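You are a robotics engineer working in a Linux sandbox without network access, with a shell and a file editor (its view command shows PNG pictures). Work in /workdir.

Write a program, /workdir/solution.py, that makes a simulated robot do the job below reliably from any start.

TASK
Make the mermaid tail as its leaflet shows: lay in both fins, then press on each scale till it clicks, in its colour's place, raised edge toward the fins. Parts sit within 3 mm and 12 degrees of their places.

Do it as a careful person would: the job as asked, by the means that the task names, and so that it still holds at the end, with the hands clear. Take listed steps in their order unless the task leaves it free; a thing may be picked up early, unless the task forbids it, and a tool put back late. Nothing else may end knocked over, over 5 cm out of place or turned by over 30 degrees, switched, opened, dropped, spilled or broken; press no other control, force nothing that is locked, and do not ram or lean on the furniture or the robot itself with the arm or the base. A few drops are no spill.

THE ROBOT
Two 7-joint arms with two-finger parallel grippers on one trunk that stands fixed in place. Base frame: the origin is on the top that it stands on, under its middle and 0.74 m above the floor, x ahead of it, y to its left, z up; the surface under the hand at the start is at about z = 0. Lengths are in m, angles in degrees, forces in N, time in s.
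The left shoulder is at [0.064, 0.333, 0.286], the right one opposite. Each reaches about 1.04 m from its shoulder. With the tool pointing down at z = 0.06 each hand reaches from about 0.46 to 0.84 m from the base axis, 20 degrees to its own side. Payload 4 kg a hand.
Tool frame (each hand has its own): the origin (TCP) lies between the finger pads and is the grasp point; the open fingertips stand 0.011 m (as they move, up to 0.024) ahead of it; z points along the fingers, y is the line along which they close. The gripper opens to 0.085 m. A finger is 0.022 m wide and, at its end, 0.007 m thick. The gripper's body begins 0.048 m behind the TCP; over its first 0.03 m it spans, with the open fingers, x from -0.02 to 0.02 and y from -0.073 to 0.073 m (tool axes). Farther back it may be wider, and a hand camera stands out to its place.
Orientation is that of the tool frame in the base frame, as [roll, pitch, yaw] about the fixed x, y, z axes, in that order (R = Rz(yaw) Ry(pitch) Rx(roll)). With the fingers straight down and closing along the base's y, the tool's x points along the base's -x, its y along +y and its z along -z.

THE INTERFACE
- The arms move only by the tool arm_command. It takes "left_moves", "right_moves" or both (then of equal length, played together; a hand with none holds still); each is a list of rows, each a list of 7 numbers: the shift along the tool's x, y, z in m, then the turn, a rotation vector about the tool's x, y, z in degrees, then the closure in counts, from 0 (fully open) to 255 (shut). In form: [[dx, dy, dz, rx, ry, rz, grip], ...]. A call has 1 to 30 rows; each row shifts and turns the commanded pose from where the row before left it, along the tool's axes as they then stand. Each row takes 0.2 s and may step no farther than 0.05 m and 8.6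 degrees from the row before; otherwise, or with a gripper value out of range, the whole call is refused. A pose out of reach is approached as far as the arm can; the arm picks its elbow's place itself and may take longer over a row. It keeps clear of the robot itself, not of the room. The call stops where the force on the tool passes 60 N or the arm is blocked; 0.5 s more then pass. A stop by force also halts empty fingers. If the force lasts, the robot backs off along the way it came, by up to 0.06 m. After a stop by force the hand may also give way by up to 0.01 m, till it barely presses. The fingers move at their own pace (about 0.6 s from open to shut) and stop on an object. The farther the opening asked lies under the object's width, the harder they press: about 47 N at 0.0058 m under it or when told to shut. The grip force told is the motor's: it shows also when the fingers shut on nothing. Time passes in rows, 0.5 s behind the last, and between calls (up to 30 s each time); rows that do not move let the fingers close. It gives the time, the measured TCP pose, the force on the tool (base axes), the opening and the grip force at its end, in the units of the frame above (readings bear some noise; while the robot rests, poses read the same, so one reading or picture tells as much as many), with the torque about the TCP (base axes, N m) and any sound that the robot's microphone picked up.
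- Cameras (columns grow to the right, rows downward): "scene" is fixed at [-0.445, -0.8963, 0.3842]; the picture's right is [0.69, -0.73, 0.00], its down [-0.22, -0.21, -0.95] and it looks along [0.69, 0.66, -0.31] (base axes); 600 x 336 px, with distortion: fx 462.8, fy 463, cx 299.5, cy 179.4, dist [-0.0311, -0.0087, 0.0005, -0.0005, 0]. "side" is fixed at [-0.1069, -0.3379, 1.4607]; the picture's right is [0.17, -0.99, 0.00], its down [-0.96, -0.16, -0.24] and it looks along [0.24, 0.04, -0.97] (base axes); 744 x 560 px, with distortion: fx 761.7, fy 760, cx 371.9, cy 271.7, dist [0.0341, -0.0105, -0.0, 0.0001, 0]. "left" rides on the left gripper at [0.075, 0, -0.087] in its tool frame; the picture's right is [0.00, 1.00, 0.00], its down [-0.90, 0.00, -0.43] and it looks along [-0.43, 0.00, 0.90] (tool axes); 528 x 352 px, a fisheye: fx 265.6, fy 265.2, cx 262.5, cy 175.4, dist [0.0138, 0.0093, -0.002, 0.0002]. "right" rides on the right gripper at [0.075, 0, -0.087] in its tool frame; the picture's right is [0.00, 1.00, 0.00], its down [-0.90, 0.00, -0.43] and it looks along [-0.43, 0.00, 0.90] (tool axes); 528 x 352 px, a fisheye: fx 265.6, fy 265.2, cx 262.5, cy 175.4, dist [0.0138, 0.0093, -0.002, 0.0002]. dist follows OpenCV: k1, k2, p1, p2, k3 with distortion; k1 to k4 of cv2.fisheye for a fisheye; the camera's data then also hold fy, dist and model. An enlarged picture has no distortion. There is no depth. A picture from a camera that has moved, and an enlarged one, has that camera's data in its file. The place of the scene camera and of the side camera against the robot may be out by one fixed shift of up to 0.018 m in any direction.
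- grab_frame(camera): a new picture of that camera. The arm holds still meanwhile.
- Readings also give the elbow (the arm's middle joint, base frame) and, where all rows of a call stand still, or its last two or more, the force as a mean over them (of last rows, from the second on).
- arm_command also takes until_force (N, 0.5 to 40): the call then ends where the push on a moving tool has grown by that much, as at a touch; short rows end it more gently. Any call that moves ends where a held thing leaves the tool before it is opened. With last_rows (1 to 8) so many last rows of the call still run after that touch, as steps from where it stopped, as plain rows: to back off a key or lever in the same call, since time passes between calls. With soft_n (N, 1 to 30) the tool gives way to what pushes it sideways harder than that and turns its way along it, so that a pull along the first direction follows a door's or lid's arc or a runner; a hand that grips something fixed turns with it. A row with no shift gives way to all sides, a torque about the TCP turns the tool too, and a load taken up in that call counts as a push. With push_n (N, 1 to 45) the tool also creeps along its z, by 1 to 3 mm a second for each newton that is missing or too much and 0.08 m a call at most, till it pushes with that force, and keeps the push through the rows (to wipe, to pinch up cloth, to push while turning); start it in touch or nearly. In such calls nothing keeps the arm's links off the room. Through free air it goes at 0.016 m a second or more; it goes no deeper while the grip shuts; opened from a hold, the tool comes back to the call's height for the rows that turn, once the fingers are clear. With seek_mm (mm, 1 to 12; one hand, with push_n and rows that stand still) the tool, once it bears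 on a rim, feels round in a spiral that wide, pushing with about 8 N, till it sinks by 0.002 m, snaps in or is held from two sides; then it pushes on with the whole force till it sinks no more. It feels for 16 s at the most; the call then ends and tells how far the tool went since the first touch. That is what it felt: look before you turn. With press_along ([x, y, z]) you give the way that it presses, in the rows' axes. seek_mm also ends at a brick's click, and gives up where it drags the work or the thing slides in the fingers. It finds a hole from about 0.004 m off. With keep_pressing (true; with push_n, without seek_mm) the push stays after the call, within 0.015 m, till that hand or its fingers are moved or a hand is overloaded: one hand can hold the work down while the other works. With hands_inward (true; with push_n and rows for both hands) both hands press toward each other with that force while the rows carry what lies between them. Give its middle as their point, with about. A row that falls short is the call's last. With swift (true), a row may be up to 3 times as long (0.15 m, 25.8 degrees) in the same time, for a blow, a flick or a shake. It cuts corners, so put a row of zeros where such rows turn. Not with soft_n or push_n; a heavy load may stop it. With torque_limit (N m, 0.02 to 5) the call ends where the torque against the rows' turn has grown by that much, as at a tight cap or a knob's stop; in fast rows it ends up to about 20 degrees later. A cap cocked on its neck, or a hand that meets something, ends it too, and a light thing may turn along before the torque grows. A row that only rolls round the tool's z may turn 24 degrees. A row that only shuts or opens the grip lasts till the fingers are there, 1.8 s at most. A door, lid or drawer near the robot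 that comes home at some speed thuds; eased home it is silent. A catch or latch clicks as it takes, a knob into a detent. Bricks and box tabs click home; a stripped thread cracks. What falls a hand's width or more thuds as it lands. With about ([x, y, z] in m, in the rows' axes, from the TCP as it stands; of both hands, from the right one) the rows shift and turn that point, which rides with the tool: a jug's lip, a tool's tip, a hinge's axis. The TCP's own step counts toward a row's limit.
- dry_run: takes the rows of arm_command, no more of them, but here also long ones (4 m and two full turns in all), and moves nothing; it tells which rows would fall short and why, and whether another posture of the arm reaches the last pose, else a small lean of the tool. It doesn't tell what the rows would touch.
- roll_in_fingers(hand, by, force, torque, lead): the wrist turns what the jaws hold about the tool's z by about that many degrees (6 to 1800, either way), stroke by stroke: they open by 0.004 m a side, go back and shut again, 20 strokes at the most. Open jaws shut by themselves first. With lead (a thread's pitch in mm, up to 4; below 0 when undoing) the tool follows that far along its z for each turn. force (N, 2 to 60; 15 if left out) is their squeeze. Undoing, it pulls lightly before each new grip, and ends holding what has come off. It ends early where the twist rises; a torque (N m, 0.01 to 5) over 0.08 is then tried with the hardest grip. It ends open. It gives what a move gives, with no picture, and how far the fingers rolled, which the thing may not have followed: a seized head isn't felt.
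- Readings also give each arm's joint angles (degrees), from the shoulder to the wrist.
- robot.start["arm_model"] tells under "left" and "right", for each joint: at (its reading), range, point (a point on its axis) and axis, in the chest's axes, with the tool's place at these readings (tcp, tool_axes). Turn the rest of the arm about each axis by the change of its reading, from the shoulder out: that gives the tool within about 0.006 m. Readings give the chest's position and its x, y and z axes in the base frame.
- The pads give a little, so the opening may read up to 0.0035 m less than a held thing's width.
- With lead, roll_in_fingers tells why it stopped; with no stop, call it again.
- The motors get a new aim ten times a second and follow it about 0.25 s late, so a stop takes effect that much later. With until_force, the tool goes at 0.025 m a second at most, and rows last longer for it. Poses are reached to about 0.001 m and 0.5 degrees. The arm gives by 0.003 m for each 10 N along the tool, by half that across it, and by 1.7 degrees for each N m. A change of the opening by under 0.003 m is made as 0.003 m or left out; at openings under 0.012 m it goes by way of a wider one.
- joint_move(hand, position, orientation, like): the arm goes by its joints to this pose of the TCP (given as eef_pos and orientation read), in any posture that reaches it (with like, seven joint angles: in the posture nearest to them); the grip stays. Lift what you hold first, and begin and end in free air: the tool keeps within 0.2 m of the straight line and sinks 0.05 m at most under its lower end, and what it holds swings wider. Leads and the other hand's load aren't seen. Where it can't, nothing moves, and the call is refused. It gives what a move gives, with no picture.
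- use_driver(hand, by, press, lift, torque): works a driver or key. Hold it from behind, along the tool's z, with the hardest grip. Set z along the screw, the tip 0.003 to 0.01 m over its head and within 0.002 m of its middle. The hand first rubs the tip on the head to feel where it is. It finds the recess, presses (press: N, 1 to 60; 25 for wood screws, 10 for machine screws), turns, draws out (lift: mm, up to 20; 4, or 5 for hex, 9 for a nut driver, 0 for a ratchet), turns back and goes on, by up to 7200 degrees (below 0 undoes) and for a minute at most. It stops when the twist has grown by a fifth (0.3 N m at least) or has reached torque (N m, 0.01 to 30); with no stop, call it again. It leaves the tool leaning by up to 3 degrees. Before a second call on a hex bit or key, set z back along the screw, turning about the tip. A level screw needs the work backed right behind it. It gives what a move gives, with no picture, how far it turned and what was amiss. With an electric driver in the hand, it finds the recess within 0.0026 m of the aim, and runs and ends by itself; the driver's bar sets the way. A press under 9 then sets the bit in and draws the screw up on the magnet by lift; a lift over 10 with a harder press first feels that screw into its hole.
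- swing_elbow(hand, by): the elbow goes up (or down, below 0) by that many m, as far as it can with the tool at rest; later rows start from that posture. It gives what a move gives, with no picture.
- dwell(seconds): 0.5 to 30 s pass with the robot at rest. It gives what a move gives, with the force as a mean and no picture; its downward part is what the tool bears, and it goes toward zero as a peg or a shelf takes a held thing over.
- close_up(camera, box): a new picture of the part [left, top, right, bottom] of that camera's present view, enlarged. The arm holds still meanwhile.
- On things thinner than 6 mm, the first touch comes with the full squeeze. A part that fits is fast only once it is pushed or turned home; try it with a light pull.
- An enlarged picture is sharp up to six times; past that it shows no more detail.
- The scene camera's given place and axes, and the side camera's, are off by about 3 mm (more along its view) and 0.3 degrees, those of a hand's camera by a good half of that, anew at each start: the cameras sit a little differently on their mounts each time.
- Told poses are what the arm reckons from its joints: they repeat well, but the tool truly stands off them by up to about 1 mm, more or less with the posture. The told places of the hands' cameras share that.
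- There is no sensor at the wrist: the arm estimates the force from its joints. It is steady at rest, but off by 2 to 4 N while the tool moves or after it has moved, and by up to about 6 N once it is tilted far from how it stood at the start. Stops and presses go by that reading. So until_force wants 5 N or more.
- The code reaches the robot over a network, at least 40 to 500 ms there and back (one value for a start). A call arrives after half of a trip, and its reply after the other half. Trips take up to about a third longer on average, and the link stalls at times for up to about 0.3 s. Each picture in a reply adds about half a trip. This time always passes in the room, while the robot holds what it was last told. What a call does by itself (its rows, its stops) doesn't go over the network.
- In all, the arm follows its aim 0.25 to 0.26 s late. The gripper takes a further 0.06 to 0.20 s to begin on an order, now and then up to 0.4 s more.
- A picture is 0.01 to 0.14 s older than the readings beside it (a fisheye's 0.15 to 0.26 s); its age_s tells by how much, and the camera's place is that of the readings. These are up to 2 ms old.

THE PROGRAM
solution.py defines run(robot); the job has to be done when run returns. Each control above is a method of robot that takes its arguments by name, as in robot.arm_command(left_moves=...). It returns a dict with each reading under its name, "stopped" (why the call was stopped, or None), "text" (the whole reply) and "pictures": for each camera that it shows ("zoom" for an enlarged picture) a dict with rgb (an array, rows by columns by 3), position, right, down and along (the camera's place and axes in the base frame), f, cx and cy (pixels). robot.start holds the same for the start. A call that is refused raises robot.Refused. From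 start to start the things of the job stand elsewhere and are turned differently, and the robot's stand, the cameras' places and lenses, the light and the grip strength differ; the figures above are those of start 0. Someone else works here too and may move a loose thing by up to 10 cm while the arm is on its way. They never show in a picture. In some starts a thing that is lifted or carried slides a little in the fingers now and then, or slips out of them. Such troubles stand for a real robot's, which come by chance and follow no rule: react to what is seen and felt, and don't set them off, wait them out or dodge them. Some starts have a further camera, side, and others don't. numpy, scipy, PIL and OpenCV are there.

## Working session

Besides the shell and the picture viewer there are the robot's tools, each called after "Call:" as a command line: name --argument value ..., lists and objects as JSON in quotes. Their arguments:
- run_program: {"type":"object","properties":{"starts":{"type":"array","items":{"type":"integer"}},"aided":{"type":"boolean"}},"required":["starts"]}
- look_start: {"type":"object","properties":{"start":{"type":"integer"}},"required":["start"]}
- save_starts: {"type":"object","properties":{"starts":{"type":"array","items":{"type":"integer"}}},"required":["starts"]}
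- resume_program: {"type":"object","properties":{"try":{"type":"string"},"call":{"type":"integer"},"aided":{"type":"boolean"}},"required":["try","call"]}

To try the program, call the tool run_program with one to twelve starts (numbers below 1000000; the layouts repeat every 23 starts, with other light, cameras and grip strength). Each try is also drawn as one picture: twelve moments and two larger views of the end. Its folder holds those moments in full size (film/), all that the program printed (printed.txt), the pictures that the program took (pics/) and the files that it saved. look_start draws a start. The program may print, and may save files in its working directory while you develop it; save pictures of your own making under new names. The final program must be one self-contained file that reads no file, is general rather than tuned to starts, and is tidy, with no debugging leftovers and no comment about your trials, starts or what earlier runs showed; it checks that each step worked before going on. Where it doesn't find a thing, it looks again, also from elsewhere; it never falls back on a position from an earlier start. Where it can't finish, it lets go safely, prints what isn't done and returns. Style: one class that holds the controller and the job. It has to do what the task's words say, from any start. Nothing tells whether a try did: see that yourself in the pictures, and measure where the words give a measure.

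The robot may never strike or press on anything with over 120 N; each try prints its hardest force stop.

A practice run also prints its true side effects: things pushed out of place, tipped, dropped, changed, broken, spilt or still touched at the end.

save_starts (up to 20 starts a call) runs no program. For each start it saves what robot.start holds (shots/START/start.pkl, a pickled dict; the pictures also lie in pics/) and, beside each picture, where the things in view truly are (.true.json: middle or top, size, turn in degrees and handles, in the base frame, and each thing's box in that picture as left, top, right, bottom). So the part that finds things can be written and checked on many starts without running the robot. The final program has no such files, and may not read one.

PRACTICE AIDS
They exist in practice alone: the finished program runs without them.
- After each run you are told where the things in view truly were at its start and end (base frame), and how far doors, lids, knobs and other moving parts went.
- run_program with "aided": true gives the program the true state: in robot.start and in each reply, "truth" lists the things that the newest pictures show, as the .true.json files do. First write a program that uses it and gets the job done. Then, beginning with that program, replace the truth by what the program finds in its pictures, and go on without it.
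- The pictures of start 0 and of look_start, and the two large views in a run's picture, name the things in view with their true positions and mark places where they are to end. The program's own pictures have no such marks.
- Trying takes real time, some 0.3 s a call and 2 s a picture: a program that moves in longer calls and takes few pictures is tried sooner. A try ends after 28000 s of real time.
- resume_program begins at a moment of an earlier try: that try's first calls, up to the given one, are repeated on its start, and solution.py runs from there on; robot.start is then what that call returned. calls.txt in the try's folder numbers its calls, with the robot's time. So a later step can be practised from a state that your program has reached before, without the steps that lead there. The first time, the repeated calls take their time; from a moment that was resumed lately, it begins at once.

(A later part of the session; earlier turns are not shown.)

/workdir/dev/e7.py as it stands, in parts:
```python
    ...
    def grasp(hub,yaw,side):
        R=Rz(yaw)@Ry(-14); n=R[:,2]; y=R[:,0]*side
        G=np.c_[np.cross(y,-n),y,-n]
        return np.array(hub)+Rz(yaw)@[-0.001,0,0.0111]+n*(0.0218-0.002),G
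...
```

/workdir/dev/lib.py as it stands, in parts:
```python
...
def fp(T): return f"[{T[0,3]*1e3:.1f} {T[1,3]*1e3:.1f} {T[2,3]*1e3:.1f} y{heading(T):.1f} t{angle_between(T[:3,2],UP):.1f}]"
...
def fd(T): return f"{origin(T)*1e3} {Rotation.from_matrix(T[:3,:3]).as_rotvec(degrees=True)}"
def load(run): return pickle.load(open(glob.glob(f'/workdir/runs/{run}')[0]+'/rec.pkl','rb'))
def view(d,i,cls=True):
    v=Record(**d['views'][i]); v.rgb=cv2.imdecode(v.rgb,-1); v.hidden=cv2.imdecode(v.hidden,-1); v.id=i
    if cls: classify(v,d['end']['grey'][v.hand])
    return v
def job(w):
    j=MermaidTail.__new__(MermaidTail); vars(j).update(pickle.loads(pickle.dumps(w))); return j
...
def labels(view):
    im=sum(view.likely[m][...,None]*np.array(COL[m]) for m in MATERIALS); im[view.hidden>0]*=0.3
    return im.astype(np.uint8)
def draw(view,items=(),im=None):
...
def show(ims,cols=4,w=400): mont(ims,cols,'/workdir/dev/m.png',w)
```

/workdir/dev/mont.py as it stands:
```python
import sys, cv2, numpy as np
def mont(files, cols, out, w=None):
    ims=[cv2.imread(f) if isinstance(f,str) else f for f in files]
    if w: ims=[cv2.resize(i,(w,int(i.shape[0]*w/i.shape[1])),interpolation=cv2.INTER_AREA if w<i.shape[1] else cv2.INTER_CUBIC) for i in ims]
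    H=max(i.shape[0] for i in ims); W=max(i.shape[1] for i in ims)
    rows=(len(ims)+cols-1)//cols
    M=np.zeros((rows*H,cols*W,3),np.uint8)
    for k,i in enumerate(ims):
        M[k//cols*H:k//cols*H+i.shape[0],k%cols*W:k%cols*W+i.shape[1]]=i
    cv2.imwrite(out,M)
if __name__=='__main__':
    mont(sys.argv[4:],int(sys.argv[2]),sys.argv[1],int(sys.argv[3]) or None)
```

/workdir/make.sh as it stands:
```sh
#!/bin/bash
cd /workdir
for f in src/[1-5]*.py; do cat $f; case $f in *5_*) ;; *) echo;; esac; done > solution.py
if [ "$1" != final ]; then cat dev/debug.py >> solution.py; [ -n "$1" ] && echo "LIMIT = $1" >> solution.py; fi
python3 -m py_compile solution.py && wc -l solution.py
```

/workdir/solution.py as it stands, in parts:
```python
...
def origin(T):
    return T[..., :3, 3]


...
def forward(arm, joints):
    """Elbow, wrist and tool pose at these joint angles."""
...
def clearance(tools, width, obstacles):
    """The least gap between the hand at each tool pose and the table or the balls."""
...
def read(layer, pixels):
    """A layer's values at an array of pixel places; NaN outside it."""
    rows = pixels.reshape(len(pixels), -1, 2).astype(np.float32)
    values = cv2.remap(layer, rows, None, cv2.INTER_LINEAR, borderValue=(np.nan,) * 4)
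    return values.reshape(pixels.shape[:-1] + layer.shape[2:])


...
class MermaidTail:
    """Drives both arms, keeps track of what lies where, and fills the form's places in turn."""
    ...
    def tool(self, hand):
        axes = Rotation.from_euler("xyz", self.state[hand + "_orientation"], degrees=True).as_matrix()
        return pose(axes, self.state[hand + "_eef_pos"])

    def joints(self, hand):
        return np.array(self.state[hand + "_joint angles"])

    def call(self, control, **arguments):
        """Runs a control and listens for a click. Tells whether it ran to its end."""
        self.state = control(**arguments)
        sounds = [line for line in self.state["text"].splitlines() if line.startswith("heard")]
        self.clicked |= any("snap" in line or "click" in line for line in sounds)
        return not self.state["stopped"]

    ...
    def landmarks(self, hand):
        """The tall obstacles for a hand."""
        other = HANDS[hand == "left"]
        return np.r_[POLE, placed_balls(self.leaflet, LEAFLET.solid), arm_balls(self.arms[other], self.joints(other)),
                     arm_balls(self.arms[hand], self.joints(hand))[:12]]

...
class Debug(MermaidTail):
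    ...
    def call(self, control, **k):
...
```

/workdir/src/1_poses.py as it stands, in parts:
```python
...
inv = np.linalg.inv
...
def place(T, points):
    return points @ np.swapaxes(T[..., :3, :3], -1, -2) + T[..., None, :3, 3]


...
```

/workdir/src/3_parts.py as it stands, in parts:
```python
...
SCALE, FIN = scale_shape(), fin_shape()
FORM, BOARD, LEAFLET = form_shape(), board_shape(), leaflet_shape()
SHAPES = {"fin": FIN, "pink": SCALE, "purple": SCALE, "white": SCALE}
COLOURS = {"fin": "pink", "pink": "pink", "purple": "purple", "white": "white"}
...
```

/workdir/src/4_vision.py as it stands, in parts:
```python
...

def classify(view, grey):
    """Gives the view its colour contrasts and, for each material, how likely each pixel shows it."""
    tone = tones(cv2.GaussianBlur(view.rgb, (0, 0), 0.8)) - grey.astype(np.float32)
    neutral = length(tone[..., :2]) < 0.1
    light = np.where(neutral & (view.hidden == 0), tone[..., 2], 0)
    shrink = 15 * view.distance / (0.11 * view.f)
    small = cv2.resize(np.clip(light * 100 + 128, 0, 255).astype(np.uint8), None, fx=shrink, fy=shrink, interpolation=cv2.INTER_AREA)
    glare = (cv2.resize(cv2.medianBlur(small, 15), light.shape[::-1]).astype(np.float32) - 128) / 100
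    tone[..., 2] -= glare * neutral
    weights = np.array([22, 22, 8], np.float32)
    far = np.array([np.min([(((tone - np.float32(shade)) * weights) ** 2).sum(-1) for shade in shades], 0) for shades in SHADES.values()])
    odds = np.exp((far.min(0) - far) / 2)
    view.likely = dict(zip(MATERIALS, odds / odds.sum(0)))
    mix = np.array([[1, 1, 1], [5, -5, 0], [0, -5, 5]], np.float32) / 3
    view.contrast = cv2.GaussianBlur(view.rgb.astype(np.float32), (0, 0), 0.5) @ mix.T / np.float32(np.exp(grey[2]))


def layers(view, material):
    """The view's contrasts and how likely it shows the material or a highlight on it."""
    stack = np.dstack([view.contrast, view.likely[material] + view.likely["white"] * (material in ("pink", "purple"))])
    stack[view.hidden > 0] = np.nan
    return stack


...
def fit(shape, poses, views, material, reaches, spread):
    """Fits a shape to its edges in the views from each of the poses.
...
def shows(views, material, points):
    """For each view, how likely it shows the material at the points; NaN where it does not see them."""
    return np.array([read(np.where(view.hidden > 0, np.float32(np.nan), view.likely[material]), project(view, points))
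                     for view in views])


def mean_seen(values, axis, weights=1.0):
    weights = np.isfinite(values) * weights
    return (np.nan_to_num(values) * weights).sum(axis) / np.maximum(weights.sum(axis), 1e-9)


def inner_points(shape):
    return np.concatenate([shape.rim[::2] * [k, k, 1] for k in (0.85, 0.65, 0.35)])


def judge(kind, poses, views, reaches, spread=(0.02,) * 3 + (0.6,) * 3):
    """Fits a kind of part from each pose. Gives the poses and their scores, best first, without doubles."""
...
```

```bash
cd /workdir && tail -22 runs/018_start18/log.txt | cut -c1-300; grep -h REFUSED runs/0*/log.txt | cut -c7-130 | sed 's/{.*//' | sort | uniq -c
```

```text
   35  fixtures [0, 1, 2, 3, 4, 5, 6, 7] [207.9 92.0 0.0 y-95.0 t0.0] leaflet [545.0 32.1 0.0 y1.0 t0.0] ['[306.4 414.8 0.0 y-0.1 t0.0]', '[308.7 -227.1 0.0 y-0.0 t0.0]']
   74  calibrated [206.2 91.4 0.0 y-94.9 t0.0] ['[ 0.8 -1.2  5.1] [-0.  -0.1 -0.1]', '[-2.5 -0.8  2.9] [ 0.1 -0.2 -0. ]'] views to 16
   80  stock 0 [16, 17] [424.  48.  16.] 0.7s pink[447.7 99.4 0.0 y-12.6 t0.0]0.96 fin[417.2 54.9 0.0 y131.8 t0.0]0.95 missing 17
   86  stock 1 [18, 19] [400. 236.  16.] 0.5s pink[396.5 238.9 0.0 y-69.6 t0.0]0.97 fin[472.5 241.4 0.0 y-110.8 t0.0]0.84 missing 15
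   92  stock 2 [20, 21] [472. 372.  16.] 0.2s purple[472.7 371.2 0.0 y126.5 t0.0]0.98 missing 14
   98  stock 3 [22, 23] [288. 416.  16.] 0.2s white[291.1 414.0 12.0 y144.5 t0.0]0.98 missing 13
  104  stock 4 [24, 25] [252. 552.  16.] 0.5s purple[329.3 569.2 0.0 y65.8 t0.0]0.97 pink[249.9 554.5 0.0 y8.9 t0.0]0.88 missing 11
  115  stock 5 [26, 27] [140. 508.  16.] 0.4s white[139.8 509.7 0.0 y-64.7 t0.0]0.99 pink[162.7 433.8 0.0 y-18.4 t0.0]0.93 missing 9
  121  stock 6 [28, 29] [144. 828.  16.] 0.1s missing 9
  130  stock 7 [30, 31] [ 192. -380.   16.] 0.3s pink[188.6 -378.6 0.0 y-114.1 t0.0]0.83 missing 8
  136  stock 8 [32, 33] [ 296. -368.   16.] 0.5s white[293.7 -368.9 0.0 y136.3 t0.0]0.99 pink[384.1 -368.9 0.0 y-122.1 t0.0]0.94 missing 6
  142  stock 9 [34, 35] [ 300. -256.   16.] 0.2s white[296.6 -258.4 12.0 y12.7 t0.0]1.00 missing 5
  148  stock 10 [36, 37] [ 352. -172.   16.] 0.5s purple[345.8 -170.6 12.0 y-130.9 t0.0]0.95 missing 4
  153  stock 11 [38, 39] [ 464. -136.   16.] 0.4s pink[460.7 -130.6 0.0 y-109.7 t0.0]0.92 missing 3
  161  stock 12 [40, 41] [496. -44.  16.] 0.5s white[492.0 -44.6 0.0 y68.9 t0.0]0.92 pink[460.4 -129.3 0.0 y-109.1 t0.0]0.97 missing 2
  170  stock 13 [42, 43] [ 172. -152.   16.] 0.2s purple[169.4 -153.6 0.0 y96.3 t0.0]0.99 missing 1
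  176  stock 14 [44, 45] [ 140. -248.   16.] 0.3s purple[138.7 -245.5 0.0 y-148.6 t0.0]0.97 missing 0
  177  == plan 0 call 142 fin 1 right fin[472.5 241.4 0.0 y-110.8 t0.0]0.84 cost 111 direct True closing 90 lean 0 slant 0 0.3s
  190  stock 15 [47, 46] [472.5 241.4   0. ] 0.6s pink[396.6 240.9 0.0 y-69.9 t0.0]1.00 fin[472.4 243.3 0.0 y-111.4 t0.0]0.94 missing 0
  196  pick True 0.0468
  205  form 48 True [207.4 92.8 -0.0 y-95.4 t0.0]
  208  hold 49 True [-3.2  0.1  4.5] [-1.   4.5  0.1]
     20  REFUSED it found no way there; nothing moved 
```

```bash
cd /workdir && tail -12 runs/018_start0/calls.txt | cut -c1-250; wc -l runs/018_start0/calls.txt; head -30 dev/probe.py; ls dev runs | head -100
```

```text
232 457.0 s arm_command
233 459.4 s arm_command
234 460.9 s dwell
235 462.6 s dwell
236 464.3 s dwell
237 466.0 s dwell
238 467.7 s dwell
239 472.3 s arm_command
240 473.5 s arm_command
241 475.8 s arm_command
242 481.7 s joint_move
243 487.8 s joint_move
243 runs/018_start0/calls.txt

class Probe(Debug):
    def fill(self, spot):
        n=[s is spot for s in FORM.places].index(True)
        if n not in (2,6,18): return
        for _ in range(4):
            plan=self.plan(self.uncovered([p for p in self.loose if p.kind==spot.kind]), self.placing_costs(spot), True)
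            if not plan: log('no plan'); return
            if not self.pick(plan): continue
            if not plan.direct or not self.holding():
                self.holding() and self.set_aside(); continue
            held=self.held; hand=held.hand
            for axis in (0,1):
                if not self.hover(self.goal(spot)): return
                self.follow_form(self.snap(hand, origin(self.goal(spot)), 1)); self.measure_hold()
                F=self.form@spot.foot; tool=self.goal(spot)@held.grasp
                self.move(hand,(shift(z=0.018)@tool,0.015),(shift(z=0.009)@tool,0.004))
                res=[]
                for sign in (1,-1):
                    for k in ((0,0.7,1.4,2.1,2.8) if sign>0 else (0.7,1.4,2.1,2.8)):
                        t=shift(*(F[:3,axis]*sign*k/1e3))@tool
                        self.move(hand,(shift(z=0.009)@t,0.004)); e=F[:3,:3].T@(origin(self.tool(hand))-origin(tool))*1e3
                        self.move(hand,(shift(z=-0.001)@t,0.001),until_force=7)
                        o=F[:3,:3].T@(origin(self.tool(hand))-origin(tool))*1e3
                        res.append((sign*k,*e[:2],*o))
                        self.move(hand,(shift(z=0.009)@t,0.004))
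                        if o[2]>4.5 and k>1 or not self.holding(): break
                log('PROBE',n,hand,f"closing {heading(held.grasp @ turn('z', 90)):.0f} axis {axis}",' '.join('(%.1f,%.1f>%.1f,%.1f:%.1f)'%r[1:] for r in sorted(res)))
                self.back_off(hand,0.012)
                if not self.holding(): return
dev:
a1.py
a2.py
a3.py
a4.py
a5.py
a6.py
a7.py
a8.py
base.py
cal1.py
cal2.py
cal3.py
cal4.py
cal_cam0.pkl
cal_cam1.pkl
cal_tool0.pkl
cal_tool1.pkl
cam.py
chk.py
col.py
collect.py
debug.py
dv.py
e1.py
e2.py
e3.py
e4.py
e5.py
e6.py
e7.py
e8.py
e9.py
ed.py
form_ortho.png
kin.py
lib.py
m.png
m1.png
mont.py
pk.py
probe.py
sm.py
t1.py
t2.py
t3.py
t4.py
t5.py
t6.py
t7.py
t8.py
truth.py

runs:
003_start3
004_start3
005_start3
006_start3
007_start3
008_start3
009_start3
010_start3
011_start3
012_start0
012_start1
012_start10
012_start11
012_start2
012_start3
012_start4
012_start5
012_start6
012_start7
012_start8
012_start9
013_start1
014_start1
015_start0
016_start0
016_start2
016_start3
017_start1
017_start18
017_start20
017_start4
017_start5
017_start6
018_start0
018_start1
018_start18
018_start20
018_start4
018_start6
```

```bash
cd /workdir && grep -h -A1 REFUSED runs/0*/log.txt | grep TRAVEL | cut -c1-200 | uniq; grep -h 'odd posture' runs/018*/log.txt
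```

```text
  363  TRAVEL FAILED left [ 75.2  32.8  -2.  104.4 -17.2  47.2  25.1] [108.5  47.8   0.   71.5  18.5  82.8 152.5]
  364  TRAVEL FAILED left [ 75.5   7.5   0.4 111.6  -0.2  60.8  25.5] [110.7  39.7   0.   85.2  22.8  72.9  86.7]
  337  TRAVEL FAILED left [ 53.3  70.3  -1.3  22.8   9.5  98.4 126.3] [ 62.8  42.6   0.   83.5  -9.5  41.8 -56.5]
  339  TRAVEL FAILED left [ 53.2  70.3  -1.3  22.8   9.5  98.4 126.3] [ 42.8  46.6   0.   75.  -13.5  49.6 -34.8]
  341  TRAVEL FAILED left [ 53.2  70.3  -1.3  22.8   9.5  98.4 126.3] [ 42.8  46.6   0.   75.  -13.5  49.6 -34.8]
  343  TRAVEL FAILED left [ 53.2  70.3  -1.3  22.8   9.5  98.4 126.3] [ 42.8  46.6   0.   75.  -13.5  49.6 -34.8]
  345  TRAVEL FAILED left [ 53.2  70.3  -1.3  22.8   9.4  98.4 126.3] [ 42.8  46.6   0.   75.  -13.5  49.6 -34.8]
  445  TRAVEL FAILED right [ 70.6  40.5   0.2  87.8   2.3  65.4 -82.1] [ 104.3   40.5    0.    92.9   31.9   72.2 -119.7]
  501  TRAVEL FAILED right [ 75.   43.7   1.6  81.1   1.2  69.  -84.5] [ 106.7   42.1    0.    89.4   34.1   71.4 -156. ]
  501  TRAVEL FAILED right [ 75.   43.7   1.6  81.1   1.2  69.  -84.5] [105.5  36.8   0.   96.2  33.3  66.5 -91.8]
  501  TRAVEL FAILED right [ 75.   43.7   1.6  81.1   1.2  69.  -84.5] [ 105.1   44.8    0.    83.6   30.8   76.8 -117.5]
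  670  TRAVEL FAILED right [ 71.4  48.3  -0.4  71.5   2.3  74.2 -82.8] [ 106.3   39.3    0.    97.5   41.7   63.2 -132.4]
  885  TRAVEL FAILED right [  79.    39.8  -13.2   96.3   49.4   66.3 -113.3] [ 102.9   40.   -15.    96.5   50.5   67.  -114. ]
  885  TRAVEL FAILED right [  79.    39.8  -13.2   96.3   49.4   66.3 -113.3] [ 112.5   38.7    0.    96.9   42.5   61.  -107.7]
  965  TRAVEL FAILED right [  82.9   43.2    1.4   88.4   39.    66.9 -128.7] [ 107.    43.3    0.    88.4   39.9   67.3 -129.2]
  797  TRAVEL FAILED right [ 72.3  67.8  -2.3  29.  -14.1  82.1 -32.2] [ 70.8  58.4   0.   50.1  12.7  81.9 109.6]
  800  TRAVEL FAILED right [ 72.3  67.9  -2.3  29.  -14.1  82.  -32.2] [ 55.8  43.1   0.   83.2  19.9  54.2 143.4]
  801  TRAVEL FAILED right [ 72.3  67.9  -2.3  29.  -14.1  82.  -32.2] [ 55.8  43.1   0.   83.2  19.9  54.2 143.4]
  803  TRAVEL FAILED right [ 72.3  67.9  -2.3  29.  -14.1  82.  -32.2] [ 55.8  43.1   0.   83.2  19.9  54.2 143.4]
  805  TRAVEL FAILED right [ 72.3  67.9  -2.3  29.  -14.1  82.  -32.2] [ 55.8  43.1   0.   83.2  19.9  54.2 143.4]
    7  odd posture [ -0.6  -0.1  26.9 107.8 -18.   82.6 121.5] [-27.4   0.6   0.  107.1 -18.2  82.6 121.3]
    8  odd posture [  3.   -0.6  30.4 108.2 -18.   82.3 121.3] [-27.3   0.4   0.  107.3 -18.3  82.4 121.2]
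   21  odd posture [ -5.2  -0.2  22.2 107.9 -18.2  82.5 121.6] [-27.3   0.4   0.  107.2 -18.2  82.6 121.4]
   25  odd posture [ -9.1   0.   18.2 107.6 -18.3  82.6 121.3] [-27.1   0.5   0.  107.2 -18.3  82.5 121.2]
   26  odd posture [ -7.2  -0.3  19.9 107.9 -18.   82.2 121.2] [-27.2   0.4   0.  107.2 -18.3  82.5 121.3]
   21  odd posture [ -7.9  -0.2  19.4 107.8 -18.1  82.4 121.2] [-27.3   0.4   0.  107.2 -18.2  82.5 121.3]
```

```bash
cd /workdir && cat > dev/x1.py <<'EOF'

import pickle
np.set_printoptions(precision=1, suppress=True, linewidth=200)
def run(robot):
    d = pickle.load(open('/workdir/runs/018_start0/rec.pkl','rb'))
    j = MermaidTail.__new__(MermaidTail); vars(j).update(d['end']); j.robot = robot; j.state = robot.start
    hand='left'; arm=j.arms[hand]
    def go(joints):
        T = forward(arm, joints)[2]
        o = Rotation.from_matrix(T[:3, :3]).as_euler("xyz", degrees=True)
        try:
            j.call(robot.joint_move, hand=hand, position=origin(T).tolist(), orientation=o.tolist(), like=joints.tolist()); print('ok', j.joints(hand), origin(T)*1e3); return True
        except robot.Refused as e:
            print('ref', joints, origin(T)*1e3, str(e)[:40]); return False
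    s=j.joints(hand); print(s, j.joints('right'), origin(j.tool(hand))*1e3)
    g=np.array([62.8,42.6,0,83.5,-9.5,41.8,-56.5])
    for q in [g, np.r_[g[:6],s[6]], (s+g)/2, s*0.75+g*0.25, s*0.9+0.1*g, s-[0,8,0,0,0,0,0], s-[0,0,0,0,0,0,20]]:
        if go(q): break
    for q in [g, (j.joints(hand)+g)/2, g]:
        go(q)
EOF
cat src/[1-5]*.py dev/x1.py > solution.py; python3 - <<'EOF'
exec(open('/workdir/dev/lib.py').read())
for r,h in (('018_start0','left'),('018_start6','right')):
    d=load(r); j=job(d['worlds'][-1][2]); print(fp(j.leaflet))
    s,g={'left':([53.3,70.3,-1.3,22.8,9.5,98.4,126.3],[62.8,42.6,0,83.5,-9.5,41.8,-56.5]),'right':([72.3,67.8,-2.3,29,-14.1,82.1,-32.2],[70.8,58.4,0,50.1,12.7,81.9,109.6])}[h]
    P=np.linspace(s,g,11); e,w,T=forward(j.arms[h],P)
    print(clearance(T,0.04,j.landmarks(h))*1e3); print(origin(T).T*1e3); print(j.joints('left'),j.joints('right'))
EOF
```

```text
[557.0 -188.3 0.0 y-3.0 t0.0]
[83.06 81.18 80.47 80.58 81.08 81.41 80.76 80.2  80.05 80.64 82.28]
[[ 480.25  466.52  450.96  433.95  415.85  397.06  377.95  358.89  340.21  322.24  305.25]
 [-165.88 -181.3  -194.97 -206.7  -216.35 -223.78 -228.88 -231.57 -231.77 -229.42 -224.47]
 [ 110.65  108.07  106.02  104.53  103.65  103.37  103.67  104.52  105.87  107.65  109.79]]
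[ 86.2  34.   -1.3 114.5  96.   23.2 -52. ] [-64.5   9.8   0.6  91.4   0.   78.7 -48.1]
[557.0 56.1 0.0 y1.0 t0.0]
[28.96 31.68 46.9  61.19 73.9  71.25 56.28 54.07 68.55 78.22 80.52]
[[186.28 199.81 213.41 227.06 240.71 254.33 267.88 281.34 294.67 307.83 320.81]
 [372.19 357.96 343.32 328.33 313.04 297.49 281.74 265.84 249.84 233.79 217.74]
 [110.98 106.9  103.69 101.37  99.93  99.36  99.67 100.84 102.85 105.69 109.33]]
[-61.3   9.7   4.7  91.4  -0.7  78.9 -94.6] [ 70.6  58.4   0.9  49.1   4.5  85.4 -68.7]
```

Call:
resume_program --try "018_start0" --call 235

```text
start 0: the program ran to its end; ended at 487 s after 5 calls; force stops 0; side effects: tail scale is still touched; picture: runs/019_start0/film.png
truly, at the start (base frame, m): tail form middle [0.305, -0.205, 0.01], turned -90.0 degrees; tail fin middle [0.533, 0.116, 0.005], turned 21.0 degrees; tail fin middle [0.47, -0.252, 0.005], turned 57.0 degrees; purple tail scale middle [0.46, -0.207, 0.011], turned 140.0 degrees; pink tail scale middle [0.208, -0.693, 0.01], turned 170.0 degrees; pink tail scale middle [0.246, 0.167, 0.022], turned -89.0 degrees; purple tail scale middle [0.162, 0.144, 0.01], turned 172.0 degrees; pink tail scale middle [0.275, -0.567, 0.022], turned 159.0 degrees; white tail scale middle [0.141, -0.604, 0.01], turned 99.0 degrees; pink tail scale middle [0.353, -0.686, 0.01], turned 60.0 degrees; purple tail scale middle [0.132, -0.408, 0.01], turned -59.0 degrees; pink tail scale middle [0.403, -0.003, 0.01], turned 106.0 degrees; pink tail scale middle [0.133, 0.053, 0.01], turned -168.0 degrees; purple tail scale middle [0.439, -0.609, 0.01], turned 57.0 degrees; white tail scale middle [0.189, -0.535, 0.01], turned 5.0 degrees; pink tail scale middle [0.161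, -0.112, 0.01], turned -73.0 degrees
truly, at the end (base frame, m): tail form middle [0.305, -0.205, 0.01], turned -90.0 degrees; tail fin middle [0.355, -0.31, 0.019], turned -48.0 degrees; tail fin middle [0.255, -0.311, 0.019], turned -132.0 degrees; purple tail scale middle [0.305, -0.229, 0.089], turned -90.0 degrees; pink tail scale middle [0.208, -0.693, 0.01], turned 170.0 degrees; pink tail scale middle [0.246, 0.167, 0.022], turned -89.0 degrees; purple tail scale middle [0.162, 0.144, 0.01], turned 172.0 degrees; pink tail scale middle [0.275, -0.567, 0.022], turned 159.0 degrees; white tail scale middle [0.141, -0.604, 0.01], turned 99.0 degrees; pink tail scale middle [0.353, -0.686, 0.01], turned 60.0 degrees; purple tail scale middle [0.132, -0.408, 0.01], turned -59.0 degrees; pink tail scale middle [0.403, -0.003, 0.01], turned 106.0 degrees; pink tail scale middle [0.133, 0.053, 0.01], turned -168.0 degrees; purple tail scale middle [0.439, -0.609, 0.01], turned 57.0 degrees; white tail scale middle [0.189, -0.535, 0.01], turned 5.0 degrees; pink tail scale middle [0.161, -0.112, 0.01], turned -73.0 degrees
[ 53.2  70.3  -1.3  22.8   9.5  98.4 126.3] [-64.5   9.8   0.7  91.4   0.   78.7 -48.1] [ 480.3 -166.   110.5]
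ref [ 62.8  42.6   0.   83.5  -9.5  41.8 -56.5] [ 305.2 -224.5  109.8] it found no way there; nothing moved
ok [ 60.8  42.7  -3.6  83.4  -5.6  41.5 123.4] [ 305.2 -224.5  109.8]
ok [ 63.2  42.6   0.8  83.3 -10.3  42.2 -55.9] [ 305.2 -224.5  109.8]
ok [60.1 42.9 -4.5 83.2 -5.  41.7 31.4] [ 305.1 -224.6  109.9]
ok [ 63.   42.6   0.2  83.7  -9.7  41.6 -56.3] [ 305.2 -224.5  109.8]
```

```bash
cd /workdir && python3 - <<'EOF'
exec(open('/workdir/dev/lib.py').read())
d=load('018_start18'); j=job(d['end']); 
v=view(d,49); h=v.held
print(h.hand, fd(h.grasp), h.width)
exp=v.tool@inv(h.grasp)
P,S=judge('fin',exp[None],[v],[0.004,0.003,0.002,0.001,0.001],[0.003]*3+[0.1,0.05,0.05]); print(S, fd(inv(exp)@P[0]))
v48=view(d,48)
show([draw(v,[(FIN,exp,'e')]),draw(v,[(FIN,P[0],'f')]),draw(v48,[(FORM,j.form,'')]), labels(v)],4,450)
print(j.held and fd(j.held.grasp))
EOF
tail -22 runs/018_start18/calls.txt; cat runs/018_start18/printed.txt | cut -c1-100
```

```text
right [-10.    0.   26.6] [  0. 180.   0.] 0.047
[0.96] [-2.46  0.13  3.54] [-1.04  4.5   0.09]
[-8.49 -0.5  21.46] [  0.13 175.49   1.59]
147 274.3 s close_up
148 281.1 s joint_move
149 282.2 s dwell
150 282.4 s close_up
151 284.6 s arm_command
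152 287.8 s arm_command
153 288.9 s arm_command
154 291.2 s arm_command
155 296.6 s joint_move
156 297.7 s dwell
157 298.9 s dwell
158 299.1 s close_up
159 300.5 s dwell
160 300.7 s close_up
161 302.3 s dwell
162 303.7 s dwell
163 305.1 s dwell
164 306.5 s dwell
165 310.4 s arm_command
166 311.6 s arm_command
167 313.5 s arm_command
168 319.8 s joint_move
Stopped: there is no place to put a part down. Not done: fin 1, fin 2, purple scale 1 of row 1, whit
laid 0 225s real
```

View /workdir/dev/m.png

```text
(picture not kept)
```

```bash
cd /workdir && ./make.sh && python3 - <<'EOF'
exec(open('/workdir/dev/lib.py').read())
for r in ['018_start1','018_start4','018_start6','018_start20','018_start0','018_start18']:
    d=load(r); print(r)
    vs=d['views']
    n=0
    for i,v in enumerate(vs):
        if v['held'] and v['radius']<0.09:
            v=view(d,i); h=v.held; k=h.part.kind
            exp=v.tool@inv(h.grasp)
            give = 1e-6 if abs(h.grasp[0, 1]) > 0.99 else 0.05
            res=fit(SHAPES[k],exp[None],[v],COLOURS[k],[0.004,0.003,0.002,0.001,0.001],[0.003]*3+[0.1,give,give])
            filled=mean_seen(shows([v], COLOURS[k], place(res.poses, inner_points(SHAPES[k]))), (0, 2))[0]
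            if k=='fin' or res.support[0]*min(filled/.8,1)<0.75 and n<6:
                n+=k!='fin'
                print(' ',i,k,v.hand,f'sup {res.support[0]:.2f} seen {res.seen[0]:.2f} filled {filled:.2f}',fd(inv(exp)@res.poses[0]))
EOF
```

```text
1441 solution.py
018_start1
  46 white right sup 0.86 seen 0.75 filled 0.42 [-0.46  0.69 -0.51] [ 1.29 -0.66 -1.13]
  52 fin right sup 0.99 seen 0.75 filled 0.92 [-0.51 -0.2  -0.95] [ 0.   -0.02  0.22]
  63 white right sup 0.77 seen 0.72 filled 0.25 [ 0.48  0.21 -1.12] [-2.27  0.09  0.64]
  69 fin left sup 0.99 seen 0.75 filled 1.00 [ 0.96  0.32 -0.34] [ 1.3 -0.2 -0.3]
  81 white left sup 0.89 seen 0.60 filled 0.46 [ 0.74 -0.45 -0.44] [1.46 0.   0.  ]
  82 white left sup 0.84 seen 0.75 filled 0.60 [ 0.51 -0.45 -0.71] [0.77 0.   0.  ]
  88 white left sup 0.94 seen 0.60 filled 0.42 [ 0.6  -0.32  0.14] [1.66 0.   0.  ]
  89 white left sup 0.88 seen 0.75 filled 0.60 [ 0.49 -0.09  0.26] [ 1.06  0.   -0.  ]
018_start4
  55 fin right sup 0.95 seen 0.76 filled 1.00 [ 0.2   0.43 -0.39] [-1.24  0.01 -0.13]
  66 fin right sup 0.99 seen 0.62 filled 0.97 [ 0.9   0.97 -0.75] [ 5.26 -0.53  0.1 ]
  78 white right sup 0.92 seen 0.72 filled 0.64 [0.18 1.39 1.1 ] [-0.95  0.    0.  ]
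  84 white right sup 0.92 seen 0.75 filled 0.64 [0.61 0.88 0.17] [-2.67  0.    0.  ]
  90 white right sup 0.82 seen 0.75 filled 0.61 [ 0.69 -0.08 -1.63] [1.16 0.   0.  ]
  102 white left sup 0.59 seen 0.75 filled 0.27 [-0.99  0.63 -0.54] [0.21 0.   0.  ]
  103 white left sup 0.95 seen 0.75 filled 0.24 [ 0.26 -0.16 -0.33] [0.61 0.   0.  ]
  144 white right sup 0.87 seen 0.75 filled 0.49 [-0.87  1.97 -0.62] [-2.89  0.73 -0.98]
018_start6
  53 fin right sup 0.99 seen 0.75 filled 1.00 [-0.18  0.37 -0.59] [ 0.52 -0.28 -0.21]
  64 fin left sup 0.97 seen 0.75 filled 0.99 [ 0.1   0.17 -0.02] [ 1.68 -0.27 -0.13]
  84 white left sup 0.74 seen 0.70 filled 0.52 [-0.43  2.    1.38] [-2.3  0.   0. ]
  85 white left sup 0.86 seen 0.72 filled 0.32 [ 0.17 -0.28 -0.07] [0.06 0.   0.  ]
  96 white left sup 0.88 seen 0.72 filled 0.38 [-0.68  0.08 -0.89] [0.33 0.46 0.5 ]
  102 white right sup 0.91 seen 0.72 filled 0.63 [0.39 1.36 0.96] [-1.26  0.    0.  ]
018_start20
  53 fin right sup 0.99 seen 0.75 filled 0.94 [ 0.05 -0.01  0.29] [-0.51 -0.18 -0.2 ]
  58 white right sup 0.97 seen 0.78 filled 0.42 [-0.39 -0.02 -0.25] [ 0.85 -0.14  0.65]
  64 fin right sup 0.98 seen 0.75 filled 0.94 [ 0.07 -0.12  0.68] [-0.18 -0.38 -0.26]
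  76 white left sup 0.96 seen 0.75 filled 0.10 [ 0.17 -0.29 -0.34] [ 1.62 -0.   -0.  ]
  77 white left sup 0.84 seen 0.78 filled 0.70 [ 0.22 -1.21 -1.46] [0.8 0.  0. ]
  83 white left sup 0.98 seen 0.75 filled 0.14 [ 0.06 -0.31 -0.07] [ 0.8  0.  -0. ]
  84 white left sup 0.78 seen 0.78 filled 0.29 [-0.14 -0.32 -0.3 ] [0.25 0.   0.  ]
  90 white left sup 0.98 seen 0.75 filled 0.44 [ 0.13 -0.43 -0.72] [ 0.62 -0.   -0.  ]
018_start0
  49 fin right sup 0.98 seen 0.75 filled 0.93 [-0.15 -0.5  -0.36] [0.23 0.51 0.26]
  60 fin left sup 0.99 seen 0.65 filled 1.00 [ 0.38  0.33 -0.86] [-0.69 -1.25 -0.14]
018_start18
  49 fin right sup 0.96 seen 0.71 filled 0.99 [-2.46  0.13  3.54] [-1.04  4.5   0.09]
```

```bash
cd /workdir && python3 - <<'EOF'
exec(open('/workdir/dev/lib.py').read())
ims=[];ims2=[];ims3=[]
src=open('/workdir/src/4_vision.py').read()
i=src.index('def classify'); k=src.index('def layers')
exec(src[i:k].replace('def classify','def classify2').replace('tone[..., 2] -= glare * neutral','pass'))
for r,i in [('018_start1',63),('018_start4',102),('018_start4',103),('018_start6',84),('018_start20',76),('018_start20',77),('018_start20',84)]:
    d=load(r); v=view(d,i); h=v.held; exp=v.tool@inv(h.grasp)
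    give = 1e-6 if abs(h.grasp[0, 1]) > 0.99 else 0.05
    res=fit(SCALE,exp[None],[v],'white',[0.004,0.003,0.002,0.001,0.001],[0.003]*3+[0.1,give,give])
    ims.append(draw(v,[(SCALE,res.poses[0],'')])); ims2.append(labels(v)); classify2(v,d['end']['grey'][v.hand]); ims3.append(labels(v))
show(ims+ims2+ims3,7,250)
EOF
```

```text
(no output)
```

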